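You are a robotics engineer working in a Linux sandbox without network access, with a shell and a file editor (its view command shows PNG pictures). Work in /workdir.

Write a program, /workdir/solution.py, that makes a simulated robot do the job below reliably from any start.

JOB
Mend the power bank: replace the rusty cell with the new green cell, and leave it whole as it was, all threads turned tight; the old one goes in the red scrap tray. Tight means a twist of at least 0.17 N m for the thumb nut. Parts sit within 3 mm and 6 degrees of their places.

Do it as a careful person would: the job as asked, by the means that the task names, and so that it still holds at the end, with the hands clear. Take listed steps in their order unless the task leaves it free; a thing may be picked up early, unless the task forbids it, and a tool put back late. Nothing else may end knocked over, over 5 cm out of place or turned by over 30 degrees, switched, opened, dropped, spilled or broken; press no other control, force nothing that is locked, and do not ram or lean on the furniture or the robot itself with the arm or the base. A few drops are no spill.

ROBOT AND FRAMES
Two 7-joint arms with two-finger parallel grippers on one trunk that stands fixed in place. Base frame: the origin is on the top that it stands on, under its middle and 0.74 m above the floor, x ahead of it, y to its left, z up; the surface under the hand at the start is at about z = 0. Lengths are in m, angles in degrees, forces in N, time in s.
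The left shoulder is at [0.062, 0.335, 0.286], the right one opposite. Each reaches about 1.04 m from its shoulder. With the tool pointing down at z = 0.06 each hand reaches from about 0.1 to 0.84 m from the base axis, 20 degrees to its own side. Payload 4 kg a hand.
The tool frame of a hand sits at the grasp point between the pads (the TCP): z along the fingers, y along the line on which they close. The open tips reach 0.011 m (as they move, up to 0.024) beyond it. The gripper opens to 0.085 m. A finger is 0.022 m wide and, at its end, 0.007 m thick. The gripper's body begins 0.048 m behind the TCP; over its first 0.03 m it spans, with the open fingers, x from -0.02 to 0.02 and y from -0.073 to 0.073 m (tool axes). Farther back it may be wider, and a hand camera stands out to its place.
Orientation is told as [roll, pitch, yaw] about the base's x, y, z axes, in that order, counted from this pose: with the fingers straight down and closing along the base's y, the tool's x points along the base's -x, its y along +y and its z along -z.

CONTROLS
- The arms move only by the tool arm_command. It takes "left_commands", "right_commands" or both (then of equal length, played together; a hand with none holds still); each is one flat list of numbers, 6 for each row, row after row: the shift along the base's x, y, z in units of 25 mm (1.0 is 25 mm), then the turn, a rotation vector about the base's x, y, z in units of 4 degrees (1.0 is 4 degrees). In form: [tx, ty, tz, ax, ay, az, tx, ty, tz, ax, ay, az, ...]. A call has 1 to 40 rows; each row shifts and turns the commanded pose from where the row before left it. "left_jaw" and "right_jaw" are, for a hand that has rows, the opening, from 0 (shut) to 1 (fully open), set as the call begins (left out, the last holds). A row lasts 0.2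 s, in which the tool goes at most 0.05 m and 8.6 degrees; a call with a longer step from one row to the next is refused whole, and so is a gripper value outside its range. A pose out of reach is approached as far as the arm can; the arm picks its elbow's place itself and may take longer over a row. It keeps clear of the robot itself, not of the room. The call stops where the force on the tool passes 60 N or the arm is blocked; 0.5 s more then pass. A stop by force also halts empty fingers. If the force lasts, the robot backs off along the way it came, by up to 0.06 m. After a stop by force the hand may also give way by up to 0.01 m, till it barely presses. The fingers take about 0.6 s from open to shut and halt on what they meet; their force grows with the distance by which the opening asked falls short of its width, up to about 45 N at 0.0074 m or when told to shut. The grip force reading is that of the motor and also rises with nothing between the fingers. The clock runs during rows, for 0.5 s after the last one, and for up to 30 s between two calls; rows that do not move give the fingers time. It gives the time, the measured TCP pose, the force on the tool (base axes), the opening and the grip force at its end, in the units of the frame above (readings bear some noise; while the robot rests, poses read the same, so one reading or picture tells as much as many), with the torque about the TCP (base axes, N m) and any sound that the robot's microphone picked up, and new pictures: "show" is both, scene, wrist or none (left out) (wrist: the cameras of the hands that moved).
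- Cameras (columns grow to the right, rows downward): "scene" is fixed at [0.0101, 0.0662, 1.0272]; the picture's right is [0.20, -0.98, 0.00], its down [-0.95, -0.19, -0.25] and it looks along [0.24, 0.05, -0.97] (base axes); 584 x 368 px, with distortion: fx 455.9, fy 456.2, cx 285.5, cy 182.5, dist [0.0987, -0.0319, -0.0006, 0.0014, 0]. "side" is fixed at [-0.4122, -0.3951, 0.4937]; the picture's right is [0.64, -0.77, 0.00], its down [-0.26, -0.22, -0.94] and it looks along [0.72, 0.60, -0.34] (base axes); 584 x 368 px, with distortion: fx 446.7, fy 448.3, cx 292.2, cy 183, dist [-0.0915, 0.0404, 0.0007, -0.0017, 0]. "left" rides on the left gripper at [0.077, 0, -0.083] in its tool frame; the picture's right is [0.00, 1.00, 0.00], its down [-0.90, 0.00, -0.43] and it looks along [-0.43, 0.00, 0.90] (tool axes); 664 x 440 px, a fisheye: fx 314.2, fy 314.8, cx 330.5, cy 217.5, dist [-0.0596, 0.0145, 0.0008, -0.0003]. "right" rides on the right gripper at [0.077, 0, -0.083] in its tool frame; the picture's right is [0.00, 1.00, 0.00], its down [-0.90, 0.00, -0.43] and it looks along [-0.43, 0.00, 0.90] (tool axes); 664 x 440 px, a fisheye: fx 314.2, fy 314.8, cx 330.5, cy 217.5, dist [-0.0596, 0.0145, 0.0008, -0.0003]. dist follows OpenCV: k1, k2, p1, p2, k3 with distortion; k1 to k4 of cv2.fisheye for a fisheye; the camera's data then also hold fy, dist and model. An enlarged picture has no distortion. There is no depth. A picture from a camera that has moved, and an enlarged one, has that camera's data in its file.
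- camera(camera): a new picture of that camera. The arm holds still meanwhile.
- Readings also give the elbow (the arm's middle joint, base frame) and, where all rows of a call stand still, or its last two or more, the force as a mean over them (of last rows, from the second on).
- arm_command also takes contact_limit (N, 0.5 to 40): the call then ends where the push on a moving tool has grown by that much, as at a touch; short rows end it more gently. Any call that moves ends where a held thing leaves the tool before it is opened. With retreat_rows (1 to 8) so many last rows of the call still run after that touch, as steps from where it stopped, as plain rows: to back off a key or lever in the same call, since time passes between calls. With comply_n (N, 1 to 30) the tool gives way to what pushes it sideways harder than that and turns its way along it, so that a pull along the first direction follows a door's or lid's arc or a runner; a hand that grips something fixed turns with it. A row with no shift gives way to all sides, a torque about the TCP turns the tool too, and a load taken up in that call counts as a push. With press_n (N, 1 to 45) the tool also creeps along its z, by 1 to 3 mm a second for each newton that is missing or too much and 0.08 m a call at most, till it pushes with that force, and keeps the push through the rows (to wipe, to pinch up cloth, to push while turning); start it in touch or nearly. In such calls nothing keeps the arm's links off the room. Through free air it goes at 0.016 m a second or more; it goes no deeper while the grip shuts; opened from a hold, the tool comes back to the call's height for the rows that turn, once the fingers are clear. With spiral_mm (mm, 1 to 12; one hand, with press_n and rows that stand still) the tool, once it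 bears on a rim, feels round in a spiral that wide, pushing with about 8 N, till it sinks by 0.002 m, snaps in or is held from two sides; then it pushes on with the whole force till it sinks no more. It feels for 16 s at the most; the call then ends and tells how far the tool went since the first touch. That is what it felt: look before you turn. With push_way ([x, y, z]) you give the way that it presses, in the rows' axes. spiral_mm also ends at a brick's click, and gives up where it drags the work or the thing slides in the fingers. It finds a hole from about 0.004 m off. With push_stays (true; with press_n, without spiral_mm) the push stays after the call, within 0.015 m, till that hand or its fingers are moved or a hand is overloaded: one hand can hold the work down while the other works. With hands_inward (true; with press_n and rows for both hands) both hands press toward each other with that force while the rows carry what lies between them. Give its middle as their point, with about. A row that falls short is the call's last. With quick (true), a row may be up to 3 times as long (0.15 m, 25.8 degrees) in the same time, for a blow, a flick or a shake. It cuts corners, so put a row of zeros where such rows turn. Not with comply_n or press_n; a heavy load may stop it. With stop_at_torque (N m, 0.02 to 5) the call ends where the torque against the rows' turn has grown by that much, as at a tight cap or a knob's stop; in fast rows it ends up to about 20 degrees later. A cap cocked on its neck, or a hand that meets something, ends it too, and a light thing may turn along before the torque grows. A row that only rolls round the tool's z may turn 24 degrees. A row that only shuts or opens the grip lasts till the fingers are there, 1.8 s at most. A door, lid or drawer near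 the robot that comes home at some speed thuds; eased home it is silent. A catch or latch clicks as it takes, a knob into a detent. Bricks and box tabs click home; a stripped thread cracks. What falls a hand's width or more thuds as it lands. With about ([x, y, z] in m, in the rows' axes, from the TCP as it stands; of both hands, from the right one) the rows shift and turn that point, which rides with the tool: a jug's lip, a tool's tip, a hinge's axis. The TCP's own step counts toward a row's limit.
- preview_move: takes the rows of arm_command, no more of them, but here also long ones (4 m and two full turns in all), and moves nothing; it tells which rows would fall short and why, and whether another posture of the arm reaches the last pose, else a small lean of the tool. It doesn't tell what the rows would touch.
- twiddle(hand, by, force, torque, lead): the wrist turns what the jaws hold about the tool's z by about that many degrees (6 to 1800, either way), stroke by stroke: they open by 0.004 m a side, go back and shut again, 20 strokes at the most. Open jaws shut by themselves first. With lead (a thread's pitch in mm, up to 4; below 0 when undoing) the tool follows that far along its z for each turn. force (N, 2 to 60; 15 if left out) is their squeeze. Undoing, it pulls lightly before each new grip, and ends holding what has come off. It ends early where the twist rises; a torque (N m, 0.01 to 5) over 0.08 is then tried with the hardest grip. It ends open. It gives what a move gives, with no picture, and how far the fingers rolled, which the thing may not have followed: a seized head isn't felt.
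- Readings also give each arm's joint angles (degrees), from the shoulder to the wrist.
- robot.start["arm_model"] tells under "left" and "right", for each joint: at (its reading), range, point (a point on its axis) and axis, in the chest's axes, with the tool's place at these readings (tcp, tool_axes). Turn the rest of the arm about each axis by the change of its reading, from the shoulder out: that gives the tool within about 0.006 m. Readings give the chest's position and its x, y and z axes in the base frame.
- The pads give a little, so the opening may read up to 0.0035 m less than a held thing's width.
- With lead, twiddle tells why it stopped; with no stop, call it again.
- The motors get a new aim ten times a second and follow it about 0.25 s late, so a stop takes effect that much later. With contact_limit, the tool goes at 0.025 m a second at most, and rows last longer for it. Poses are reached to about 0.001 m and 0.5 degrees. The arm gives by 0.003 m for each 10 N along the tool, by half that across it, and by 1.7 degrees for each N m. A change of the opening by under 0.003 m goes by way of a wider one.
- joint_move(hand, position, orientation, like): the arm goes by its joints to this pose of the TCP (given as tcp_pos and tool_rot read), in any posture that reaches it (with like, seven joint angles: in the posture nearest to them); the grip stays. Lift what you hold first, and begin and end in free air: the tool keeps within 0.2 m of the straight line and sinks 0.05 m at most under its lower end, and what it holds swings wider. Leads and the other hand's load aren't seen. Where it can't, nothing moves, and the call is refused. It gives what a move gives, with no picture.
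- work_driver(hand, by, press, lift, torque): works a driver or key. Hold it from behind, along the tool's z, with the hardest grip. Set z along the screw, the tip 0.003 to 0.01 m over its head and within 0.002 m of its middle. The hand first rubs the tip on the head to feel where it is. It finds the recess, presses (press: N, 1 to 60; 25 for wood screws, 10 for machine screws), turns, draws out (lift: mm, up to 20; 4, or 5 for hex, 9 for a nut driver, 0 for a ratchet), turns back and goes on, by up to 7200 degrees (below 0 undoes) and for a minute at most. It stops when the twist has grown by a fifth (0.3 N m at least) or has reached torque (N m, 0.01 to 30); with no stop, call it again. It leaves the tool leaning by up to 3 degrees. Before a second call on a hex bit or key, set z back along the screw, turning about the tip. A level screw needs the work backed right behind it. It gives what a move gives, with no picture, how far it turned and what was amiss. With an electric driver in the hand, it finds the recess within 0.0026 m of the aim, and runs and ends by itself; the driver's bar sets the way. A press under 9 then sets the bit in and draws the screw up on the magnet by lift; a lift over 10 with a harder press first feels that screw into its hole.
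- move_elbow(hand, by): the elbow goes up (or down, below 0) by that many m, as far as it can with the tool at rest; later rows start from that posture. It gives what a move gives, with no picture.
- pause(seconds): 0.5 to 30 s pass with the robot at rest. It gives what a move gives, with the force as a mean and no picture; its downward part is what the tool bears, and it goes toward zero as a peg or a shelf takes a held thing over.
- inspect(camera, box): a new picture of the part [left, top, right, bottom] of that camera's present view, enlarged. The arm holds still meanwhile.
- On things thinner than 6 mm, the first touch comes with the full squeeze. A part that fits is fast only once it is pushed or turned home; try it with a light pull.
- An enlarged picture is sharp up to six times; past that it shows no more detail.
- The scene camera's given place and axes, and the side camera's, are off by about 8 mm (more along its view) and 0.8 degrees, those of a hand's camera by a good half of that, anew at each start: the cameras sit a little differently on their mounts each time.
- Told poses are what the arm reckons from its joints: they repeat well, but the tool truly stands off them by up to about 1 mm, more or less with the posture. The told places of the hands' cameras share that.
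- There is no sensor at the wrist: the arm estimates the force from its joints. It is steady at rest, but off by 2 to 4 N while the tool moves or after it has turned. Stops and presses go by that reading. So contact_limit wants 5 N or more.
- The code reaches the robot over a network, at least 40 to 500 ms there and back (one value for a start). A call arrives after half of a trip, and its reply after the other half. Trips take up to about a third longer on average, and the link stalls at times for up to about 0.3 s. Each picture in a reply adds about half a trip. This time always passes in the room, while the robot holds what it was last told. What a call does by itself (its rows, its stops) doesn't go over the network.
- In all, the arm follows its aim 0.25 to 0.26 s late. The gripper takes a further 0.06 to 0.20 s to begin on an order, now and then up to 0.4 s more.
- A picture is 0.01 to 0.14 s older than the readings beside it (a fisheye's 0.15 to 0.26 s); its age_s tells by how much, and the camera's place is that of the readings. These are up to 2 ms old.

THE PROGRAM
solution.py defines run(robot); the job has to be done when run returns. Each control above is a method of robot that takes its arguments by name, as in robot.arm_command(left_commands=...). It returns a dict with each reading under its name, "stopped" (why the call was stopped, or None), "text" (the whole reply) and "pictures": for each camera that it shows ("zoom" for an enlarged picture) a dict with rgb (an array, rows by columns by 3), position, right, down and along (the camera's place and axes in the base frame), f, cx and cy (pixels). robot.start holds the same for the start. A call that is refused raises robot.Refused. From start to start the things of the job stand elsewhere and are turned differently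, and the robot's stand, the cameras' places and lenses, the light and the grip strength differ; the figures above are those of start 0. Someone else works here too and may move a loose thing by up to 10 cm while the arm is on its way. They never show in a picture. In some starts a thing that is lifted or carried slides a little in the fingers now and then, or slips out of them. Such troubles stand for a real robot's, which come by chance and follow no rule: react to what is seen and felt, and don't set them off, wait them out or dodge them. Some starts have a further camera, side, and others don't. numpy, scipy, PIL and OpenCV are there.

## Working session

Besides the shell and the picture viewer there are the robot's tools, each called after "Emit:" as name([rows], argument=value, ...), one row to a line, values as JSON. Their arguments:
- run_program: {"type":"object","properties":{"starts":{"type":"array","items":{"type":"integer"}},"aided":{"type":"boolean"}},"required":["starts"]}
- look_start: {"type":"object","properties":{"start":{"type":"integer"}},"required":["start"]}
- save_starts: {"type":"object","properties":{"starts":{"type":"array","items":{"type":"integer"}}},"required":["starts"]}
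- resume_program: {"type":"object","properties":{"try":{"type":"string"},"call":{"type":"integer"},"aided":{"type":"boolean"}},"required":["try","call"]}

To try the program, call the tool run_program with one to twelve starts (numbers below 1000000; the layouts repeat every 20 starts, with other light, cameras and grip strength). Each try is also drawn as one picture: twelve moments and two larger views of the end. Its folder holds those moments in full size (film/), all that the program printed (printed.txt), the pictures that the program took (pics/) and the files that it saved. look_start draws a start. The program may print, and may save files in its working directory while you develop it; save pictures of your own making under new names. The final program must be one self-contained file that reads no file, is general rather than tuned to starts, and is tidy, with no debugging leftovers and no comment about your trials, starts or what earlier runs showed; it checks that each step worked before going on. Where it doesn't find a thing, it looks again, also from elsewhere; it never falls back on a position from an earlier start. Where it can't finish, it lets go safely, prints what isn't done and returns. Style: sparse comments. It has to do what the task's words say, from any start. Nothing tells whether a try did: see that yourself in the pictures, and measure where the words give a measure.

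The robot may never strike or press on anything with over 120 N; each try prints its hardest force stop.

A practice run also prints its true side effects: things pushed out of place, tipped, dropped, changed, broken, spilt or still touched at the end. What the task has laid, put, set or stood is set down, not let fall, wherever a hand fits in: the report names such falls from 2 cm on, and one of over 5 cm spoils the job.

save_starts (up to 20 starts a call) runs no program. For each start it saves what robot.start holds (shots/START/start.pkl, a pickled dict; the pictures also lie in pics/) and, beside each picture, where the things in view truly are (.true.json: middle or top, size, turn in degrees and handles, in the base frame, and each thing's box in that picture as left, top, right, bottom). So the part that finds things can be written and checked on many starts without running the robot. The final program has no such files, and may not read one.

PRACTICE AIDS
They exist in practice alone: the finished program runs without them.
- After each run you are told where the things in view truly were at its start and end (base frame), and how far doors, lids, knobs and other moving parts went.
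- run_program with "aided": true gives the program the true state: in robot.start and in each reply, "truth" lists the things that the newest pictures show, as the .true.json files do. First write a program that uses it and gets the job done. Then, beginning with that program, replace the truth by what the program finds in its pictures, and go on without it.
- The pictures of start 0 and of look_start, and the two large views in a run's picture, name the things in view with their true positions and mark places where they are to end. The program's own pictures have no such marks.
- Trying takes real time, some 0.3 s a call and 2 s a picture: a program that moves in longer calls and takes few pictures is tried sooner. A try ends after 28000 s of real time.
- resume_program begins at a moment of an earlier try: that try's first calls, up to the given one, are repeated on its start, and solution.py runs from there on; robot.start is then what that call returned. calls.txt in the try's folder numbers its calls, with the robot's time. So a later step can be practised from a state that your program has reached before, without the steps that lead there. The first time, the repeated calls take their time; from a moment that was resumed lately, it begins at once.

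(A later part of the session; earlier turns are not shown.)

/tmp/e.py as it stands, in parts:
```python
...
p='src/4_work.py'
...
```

View /tmp/ends.png

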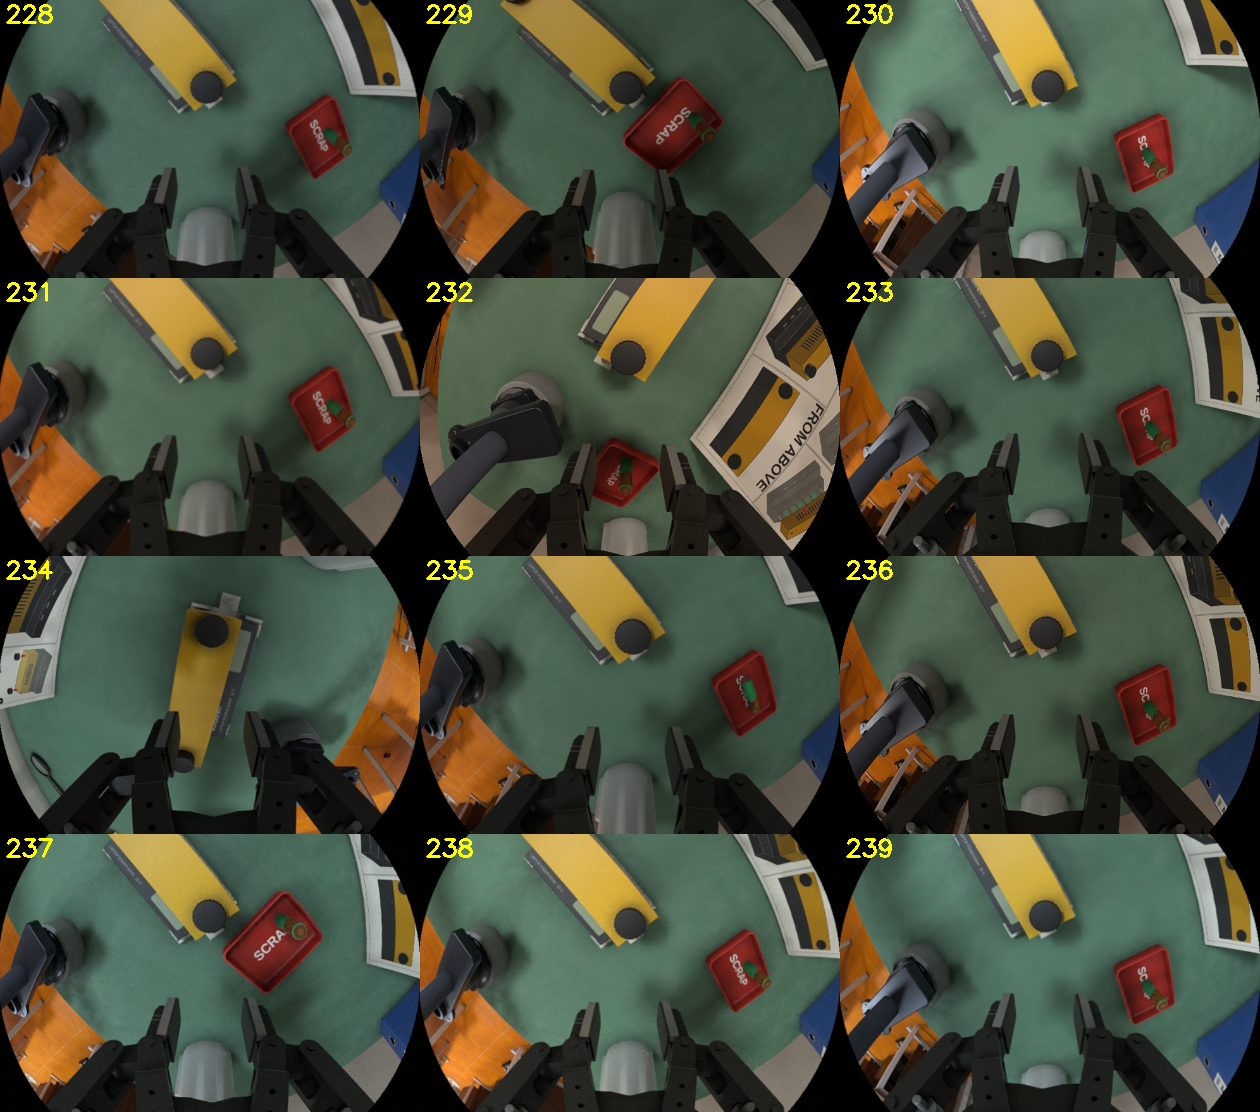

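Emit:
run_program(starts=[220,221,222,223,224,225,226,227])

```text
start 220: the program ran to its end; ended at 972 s after 479 calls; force stops 0; side effects: none; picture: runs/043_start220/film.png
truly, at the start (base frame, m): green cell middle [0.159, 0.293, 0.033], turned -106.0 degrees; yellow hood middle [0.228, 0.06, 0.075], turned -90.0 degrees; thumb nut middle [0.228, 0.128, 0.105], turned -90.0 degrees; thumb nut middle [0.228, -0.008, 0.105], turned -90.0 degrees; scrap top [0.368, 0.116, 0.004], turned -95.0 degrees; magnifying glass middle [0.618, 0.48, 0.009], turned -65.0 degrees; leaflet middle [0.583, -0.055, 0.133], turned -99.0 degrees; white key middle [0.309, 0.608, 0.007], turned -73.0 degrees; red scrap tray middle [0.368, 0.116, 0.012], turned -95.0 degrees; power bank middle [0.212, 0.06, 0.056], turned -90.0 degrees; orange key middle [0.248, 0.607, 0.007], turned -85.0 degrees; white key middle [0.189, 0.609, 0.007], turned -77.0 degrees
truly, at the end (base frame, m): green cell middle [0.228, 0.06, 0.049], turned -1.0 degrees; blue contact board middle [0.228, 0.06, 0.087], turned -90.0 degrees; yellow hood middle [0.228, 0.061, 0.075], turned -90.0 degrees; thumb nut middle [0.227, 0.127, 0.105], turned -86.0 degrees; thumb nut middle [0.228, -0.009, 0.105], turned 96.0 degrees; rusty cell middle [0.369, 0.115, 0.037], turned -95.0 degrees; scrap top [0.368, 0.116, 0.004], turned -95.0 degrees; power bank middle [0.212, 0.059, 0.056], turned -90.0 degrees; red scrap tray middle [0.368, 0.116, 0.012], turned -95.0 degrees; leaflet middle [0.583, -0.055, 0.133], turned -99.0 degrees

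start 221: the program ran to its end; ended at 985 s after 497 calls; force stops 0; side effects: none; picture: runs/043_start221/film.png
truly, at the start (base frame, m): green cell middle [0.381, 0.078, 0.033], turned 70.0 degrees; yellow hood middle [0.228, -0.09, 0.075], turned -90.0 degrees; thumb nut middle [0.228, -0.022, 0.105], turned -90.0 degrees; thumb nut middle [0.228, -0.158, 0.105], turned -90.0 degrees; scrap top [0.314, -0.195, 0.004], turned 93.0 degrees; ring binder middle [0.588, -0.64, 0.159], turned -90.0 degrees; leaflet middle [0.578, -0.111, 0.133], turned -98.0 degrees; power bank middle [0.212, -0.09, 0.056], turned -90.0 degrees; red scrap tray middle [0.314, -0.195, 0.012], turned 93.0 degrees
truly, at the end (base frame, m): green cell middle [0.227, -0.09, 0.049], turned 115.0 degrees; blue contact board middle [0.228, -0.09, 0.087], turned -89.0 degrees; yellow hood middle [0.228, -0.089, 0.075], turned -90.0 degrees; thumb nut middle [0.228, -0.022, 0.105], turned 121.0 degrees; thumb nut middle [0.228, -0.158, 0.105], turned 144.0 degrees; rusty cell middle [0.315, -0.196, 0.037], turned -177.0 degrees; scrap top [0.314, -0.195, 0.004], turned 93.0 degrees; power bank middle [0.212, -0.09, 0.056], turned -90.0 degrees; red scrap tray middle [0.314, -0.195, 0.012], turned 93.0 degrees; leaflet middle [0.578, -0.111, 0.133], turned -98.0 degrees

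start 222: the program ran to its end; ended at 1131 s after 494 calls; force stops 0; side effects: none; picture: runs/043_start222/film.png
truly, at the start (base frame, m): green cell middle [0.337, 0.097, 0.033], turned 116.0 degrees; yellow hood middle [0.228, 0.01, 0.075], turned -90.0 degrees; thumb nut middle [0.228, 0.078, 0.105], turned -90.0 degrees; thumb nut middle [0.228, -0.058, 0.105], turned -90.0 degrees; scrap top [0.318, -0.24, 0.004], turned -90.0 degrees; leaflet middle [0.566, -0.098, 0.133], turned -102.0 degrees; red scrap tray middle [0.318, -0.24, 0.012], turned -90.0 degrees; ring binder middle [0.588, -0.54, 0.159], turned -90.0 degrees; power bank middle [0.212, 0.01, 0.056], turned -90.0 degrees; magnifying glass middle [0.618, 0.43, 0.009], turned -65.0 degrees
truly, at the end (base frame, m): green cell middle [0.228, 0.01, 0.049], turned 146.0 degrees; blue contact board middle [0.228, 0.009, 0.087], turned -90.0 degrees; yellow hood middle [0.228, 0.01, 0.075], turned -90.0 degrees; thumb nut middle [0.227, 0.078, 0.105], turned -53.0 degrees; thumb nut middle [0.228, -0.058, 0.105], turned 119.0 degrees; rusty cell middle [0.335, -0.241, 0.037], turned -120.0 degrees; scrap top [0.318, -0.24, 0.004], turned -90.0 degrees; power bank middle [0.212, 0.009, 0.056], turned -90.0 degrees; red scrap tray middle [0.318, -0.24, 0.012], turned -90.0 degrees; leaflet middle [0.566, -0.098, 0.133], turned -102.0 degrees

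start 223: the program ran to its end; ended at 967 s after 470 calls; force stops 0; side effects: none; picture: runs/043_start223/film.png
truly, at the start (base frame, m): green cell middle [0.353, 0.054, 0.033], turned -60.0 degrees; yellow hood middle [0.228, 0.06, 0.075], turned -90.0 degrees; thumb nut middle [0.228, 0.128, 0.105], turned -90.0 degrees; thumb nut middle [0.228, -0.008, 0.105], turned -90.0 degrees; scrap top [0.318, -0.19, 0.004], turned -90.0 degrees; leaflet middle [0.587, 0.03, 0.133], turned -93.0 degrees; power bank middle [0.212, 0.06, 0.056], turned -90.0 degrees; red scrap tray middle [0.318, -0.19, 0.012], turned -90.0 degrees; magnifying glass middle [0.618, 0.48, 0.009], turned -65.0 degrees
truly, at the end (base frame, m): green cell middle [0.228, 0.06, 0.049], turned -30.0 degrees; blue contact board middle [0.228, 0.06, 0.087], turned -89.0 degrees; yellow hood middle [0.228, 0.061, 0.075], turned -90.0 degrees; thumb nut middle [0.228, 0.128, 0.105], turned -51.0 degrees; thumb nut middle [0.228, -0.008, 0.105], turned 121.0 degrees; rusty cell middle [0.319, -0.19, 0.037], turned -120.0 degrees; scrap top [0.318, -0.19, 0.004], turned -90.0 degrees; power bank middle [0.212, 0.06, 0.056], turned -90.0 degrees; red scrap tray middle [0.318, -0.19, 0.012], turned -90.0 degrees; leaflet middle [0.587, 0.03, 0.133], turned -93.0 degrees

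start 224: the program ran to its end; ended at 970 s after 508 calls; force stops 0; side effects: none; picture: runs/043_start224/film.png
truly, at the start (base frame, m): green cell middle [0.393, -0.01, 0.033], turned -79.0 degrees; yellow hood middle [0.228, -0.09, 0.075], turned -90.0 degrees; thumb nut middle [0.228, -0.022, 0.105], turned -90.0 degrees; thumb nut middle [0.228, -0.158, 0.105], turned -90.0 degrees; scrap top [0.318, -0.34, 0.004], turned -90.0 degrees; leaflet middle [0.58, -0.101, 0.133], turned -92.0 degrees; ring binder middle [0.588, -0.64, 0.159], turned -90.0 degrees; red scrap tray middle [0.318, -0.34, 0.012], turned -90.0 degrees; power bank middle [0.212, -0.09, 0.056], turned -90.0 degrees
truly, at the end (base frame, m): green cell middle [0.227, -0.09, 0.049], turned -64.0 degrees; blue contact board middle [0.228, -0.09, 0.087], turned -90.0 degrees; yellow hood middle [0.228, -0.09, 0.075], turned -90.0 degrees; thumb nut middle [0.227, -0.022, 0.105], turned 103.0 degrees; thumb nut middle [0.228, -0.158, 0.105], turned 113.0 degrees; rusty cell middle [0.333, -0.341, 0.037], turned -150.0 degrees; scrap top [0.318, -0.34, 0.004], turned -90.0 degrees; power bank middle [0.212, -0.091, 0.056], turned -90.0 degrees; red scrap tray middle [0.318, -0.34, 0.012], turned -90.0 degrees; leaflet middle [0.58, -0.101, 0.133], turned -92.0 degrees
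Trying to tighten the first nut: the fingers missed the first thumb nut

start 225: the program ran to its end; ended at 1333 s after 714 calls; force stops 0; side effects: none; picture: runs/043_start225/film.png
truly, at the start (base frame, m): green cell middle [0.247, 0.187, 0.033], turned 111.0 degrees; yellow hood middle [0.228, 0.06, 0.075], turned -90.0 degrees; thumb nut middle [0.228, 0.128, 0.105], turned -90.0 degrees; thumb nut middle [0.228, -0.008, 0.105], turned -90.0 degrees; scrap top [0.318, -0.19, 0.004], turned -90.0 degrees; leaflet middle [0.511, 0.132, 0.133], turned -92.0 degrees; power bank middle [0.212, 0.06, 0.056], turned -90.0 degrees; red scrap tray middle [0.318, -0.19, 0.012], turned -90.0 degrees; magnifying glass middle [0.618, 0.48, 0.009], turned -65.0 degrees
truly, at the end (base frame, m): green cell middle [0.227, 0.06, 0.049], turned 126.0 degrees; blue contact board middle [0.228, 0.06, 0.087], turned -89.0 degrees; yellow hood middle [0.228, 0.06, 0.075], turned -90.0 degrees; thumb nut middle [0.228, 0.128, 0.105], turned 141.0 degrees; thumb nut middle [0.228, -0.008, 0.105], turned 140.0 degrees; rusty cell middle [0.318, -0.191, 0.037], turned -120.0 degrees; scrap top [0.318, -0.19, 0.004], turned -90.0 degrees; power bank middle [0.212, 0.06, 0.056], turned -90.0 degrees; red scrap tray middle [0.318, -0.19, 0.012], turned -90.0 degrees; leaflet middle [0.511, 0.132, 0.133], turned -92.0 degrees
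Trying to take off the first nut: the load slipped out of the fingers
Trying to tighten the first nut: the load slipped out of the fingers

start 226: the program ran to its end; ended at 1033 s after 467 calls; force stops 0; side effects: none; picture: runs/043_start226/film.png
truly, at the start (base frame, m): green cell middle [0.371, 0.011, 0.033], turned -139.0 degrees; yellow hood middle [0.228, 0.06, 0.075], turned -90.0 degrees; thumb nut middle [0.228, 0.128, 0.105], turned -90.0 degrees; thumb nut middle [0.228, -0.008, 0.105], turned -90.0 degrees; scrap top [0.318, -0.19, 0.004], turned -90.0 degrees; leaflet middle [0.537, -0.036, 0.133], turned -87.0 degrees; ring binder middle [0.588, -0.49, 0.159], turned -90.0 degrees; red scrap tray middle [0.318, -0.19, 0.012], turned -90.0 degrees; power bank middle [0.212, 0.06, 0.056], turned -90.0 degrees
truly, at the end (base frame, m): green cell middle [0.227, 0.06, 0.049], turned 162.0 degrees; blue contact board middle [0.227, 0.06, 0.087], turned -89.0 degrees; yellow hood middle [0.227, 0.059, 0.075], turned -90.0 degrees; thumb nut middle [0.227, 0.128, 0.105], turned -42.0 degrees; thumb nut middle [0.228, -0.008, 0.105], turned 144.0 degrees; rusty cell middle [0.319, -0.191, 0.037], turned -121.0 degrees; scrap top [0.318, -0.19, 0.004], turned -90.0 degrees; power bank middle [0.212, 0.06, 0.056], turned -90.0 degrees; red scrap tray middle [0.318, -0.19, 0.012], turned -90.0 degrees; leaflet middle [0.537, -0.036, 0.133], turned -87.0 degrees

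start 227: the program ran to its end; ended at 926 s after 483 calls; force stops 0; side effects: none; picture: runs/043_start227/film.png
truly, at the start (base frame, m): green cell middle [0.285, -0.165, 0.033], turned 62.0 degrees; yellow hood middle [0.228, -0.04, 0.075], turned -90.0 degrees; thumb nut middle [0.228, 0.028, 0.105], turned -90.0 degrees; thumb nut middle [0.228, -0.108, 0.105], turned -90.0 degrees; scrap top [0.318, -0.29, 0.004], turned -90.0 degrees; ring binder middle [0.588, -0.59, 0.159], turned -90.0 degrees; leaflet middle [0.52, -0.117, 0.133], turned -96.0 degrees; red scrap tray middle [0.318, -0.29, 0.012], turned -90.0 degrees; power bank middle [0.212, -0.04, 0.056], turned -90.0 degrees
truly, at the end (base frame, m): green cell middle [0.227, -0.04, 0.049], turned 167.0 degrees; blue contact board middle [0.227, -0.04, 0.087], turned -90.0 degrees; yellow hood middle [0.228, -0.04, 0.075], turned -90.0 degrees; thumb nut middle [0.227, 0.028, 0.105], turned -40.0 degrees; thumb nut middle [0.228, -0.108, 0.105], turned 138.0 degrees; rusty cell middle [0.334, -0.292, 0.037], turned -90.0 degrees; scrap top [0.318, -0.29, 0.004], turned -90.0 degrees; power bank middle [0.212, -0.04, 0.056], turned -90.0 degrees; red scrap tray middle [0.318, -0.29, 0.012], turned -90.0 degrees; leaflet middle [0.52, -0.117, 0.133], turned -96.0 degrees
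```

```bash
cd /workdir && for d in runs/042_* runs/043_*; do cmp -s solution.py $d/solution.py && echo -n "same " || echo -n "DIFF "; echo "$d twiddles $(grep -c twiddle $d/calls.txt) slips $(grep -c slipped $d/printed.txt) misses $(grep -c missed $d/printed.txt) notdone $(grep -c 'Not done' $d/printed.txt)"; done; python3 - <<'E'
import glob,cv2,numpy as np
ims=[]
for d in sorted(glob.glob('runs/043_*')):
    f=sorted((p for p in glob.glob(d+'/pics/*.png') if 'zoom' not in p),key=lambda p:int(p.split('/')[-1].split('_')[0]))[-2]
    im=cv2.resize(cv2.imread(f),(380,252)); cv2.putText(im,d[-3:],(5,22),0,.8,(0,255,255),2); ims.append(im)
cv2.imwrite('/tmp/ends2.png',np.vstack([np.hstack(ims[i:i+4]) for i in range(0,8,4)]))
E
```

```text
same runs/042_start228 twiddles 4 slips 0 misses 1 notdone 0
same runs/042_start229 twiddles 4 slips 0 misses 0 notdone 0
same runs/042_start230 twiddles 4 slips 0 misses 1 notdone 0
same runs/042_start231 twiddles 4 slips 0 misses 1 notdone 0
same runs/042_start232 twiddles 4 slips 0 misses 0 notdone 0
same runs/042_start233 twiddles 4 slips 0 misses 0 notdone 0
same runs/042_start234 twiddles 4 slips 2 misses 1 notdone 0
same runs/042_start235 twiddles 4 slips 2 misses 0 notdone 0
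same runs/042_start236 twiddles 4 slips 0 misses 0 notdone 0
same runs/042_start237 twiddles 4 slips 0 misses 0 notdone 0
same runs/042_start238 twiddles 4 slips 0 misses 0 notdone 0
same runs/042_start239 twiddles 4 slips 0 misses 0 notdone 0
same runs/043_start220 twiddles 4 slips 0 misses 0 notdone 0
same runs/043_start221 twiddles 4 slips 0 misses 0 notdone 0
same runs/043_start222 twiddles 4 slips 0 misses 0 notdone 0
same runs/043_start223 twiddles 4 slips 0 misses 0 notdone 0
same runs/043_start224 twiddles 4 slips 0 misses 1 notdone 0
same runs/043_start225 twiddles 4 slips 2 misses 0 notdone 0
same runs/043_start226 twiddles 4 slips 0 misses 0 notdone 0
same runs/043_start227 twiddles 4 slips 0 misses 0 notdone 0
```

View /tmp/ends2.png

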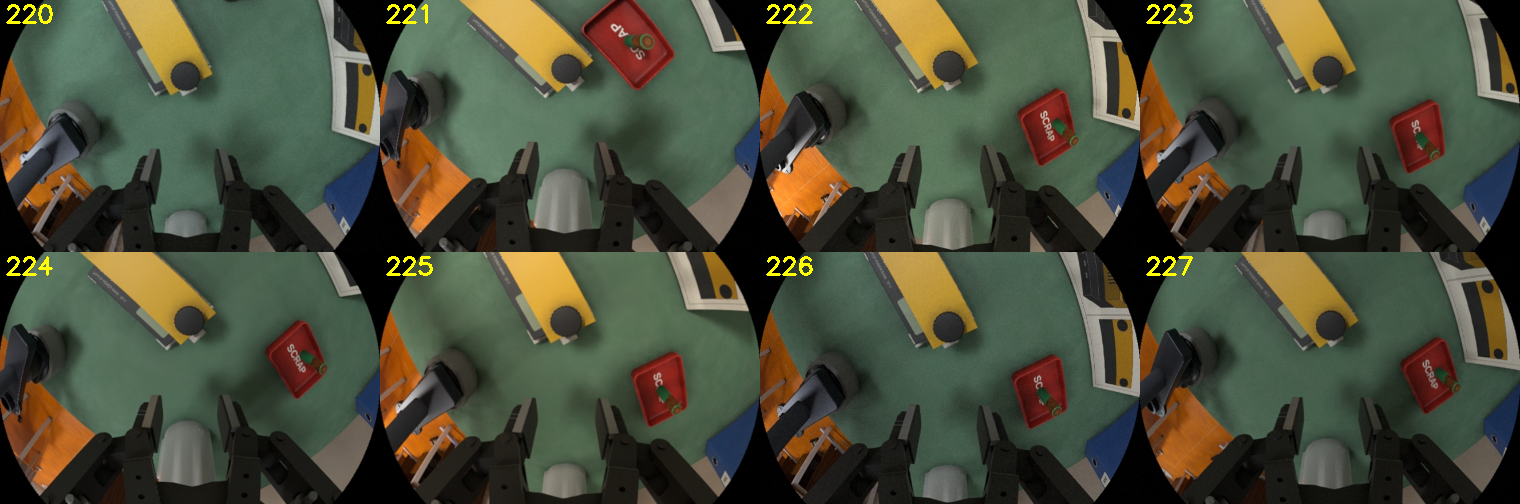

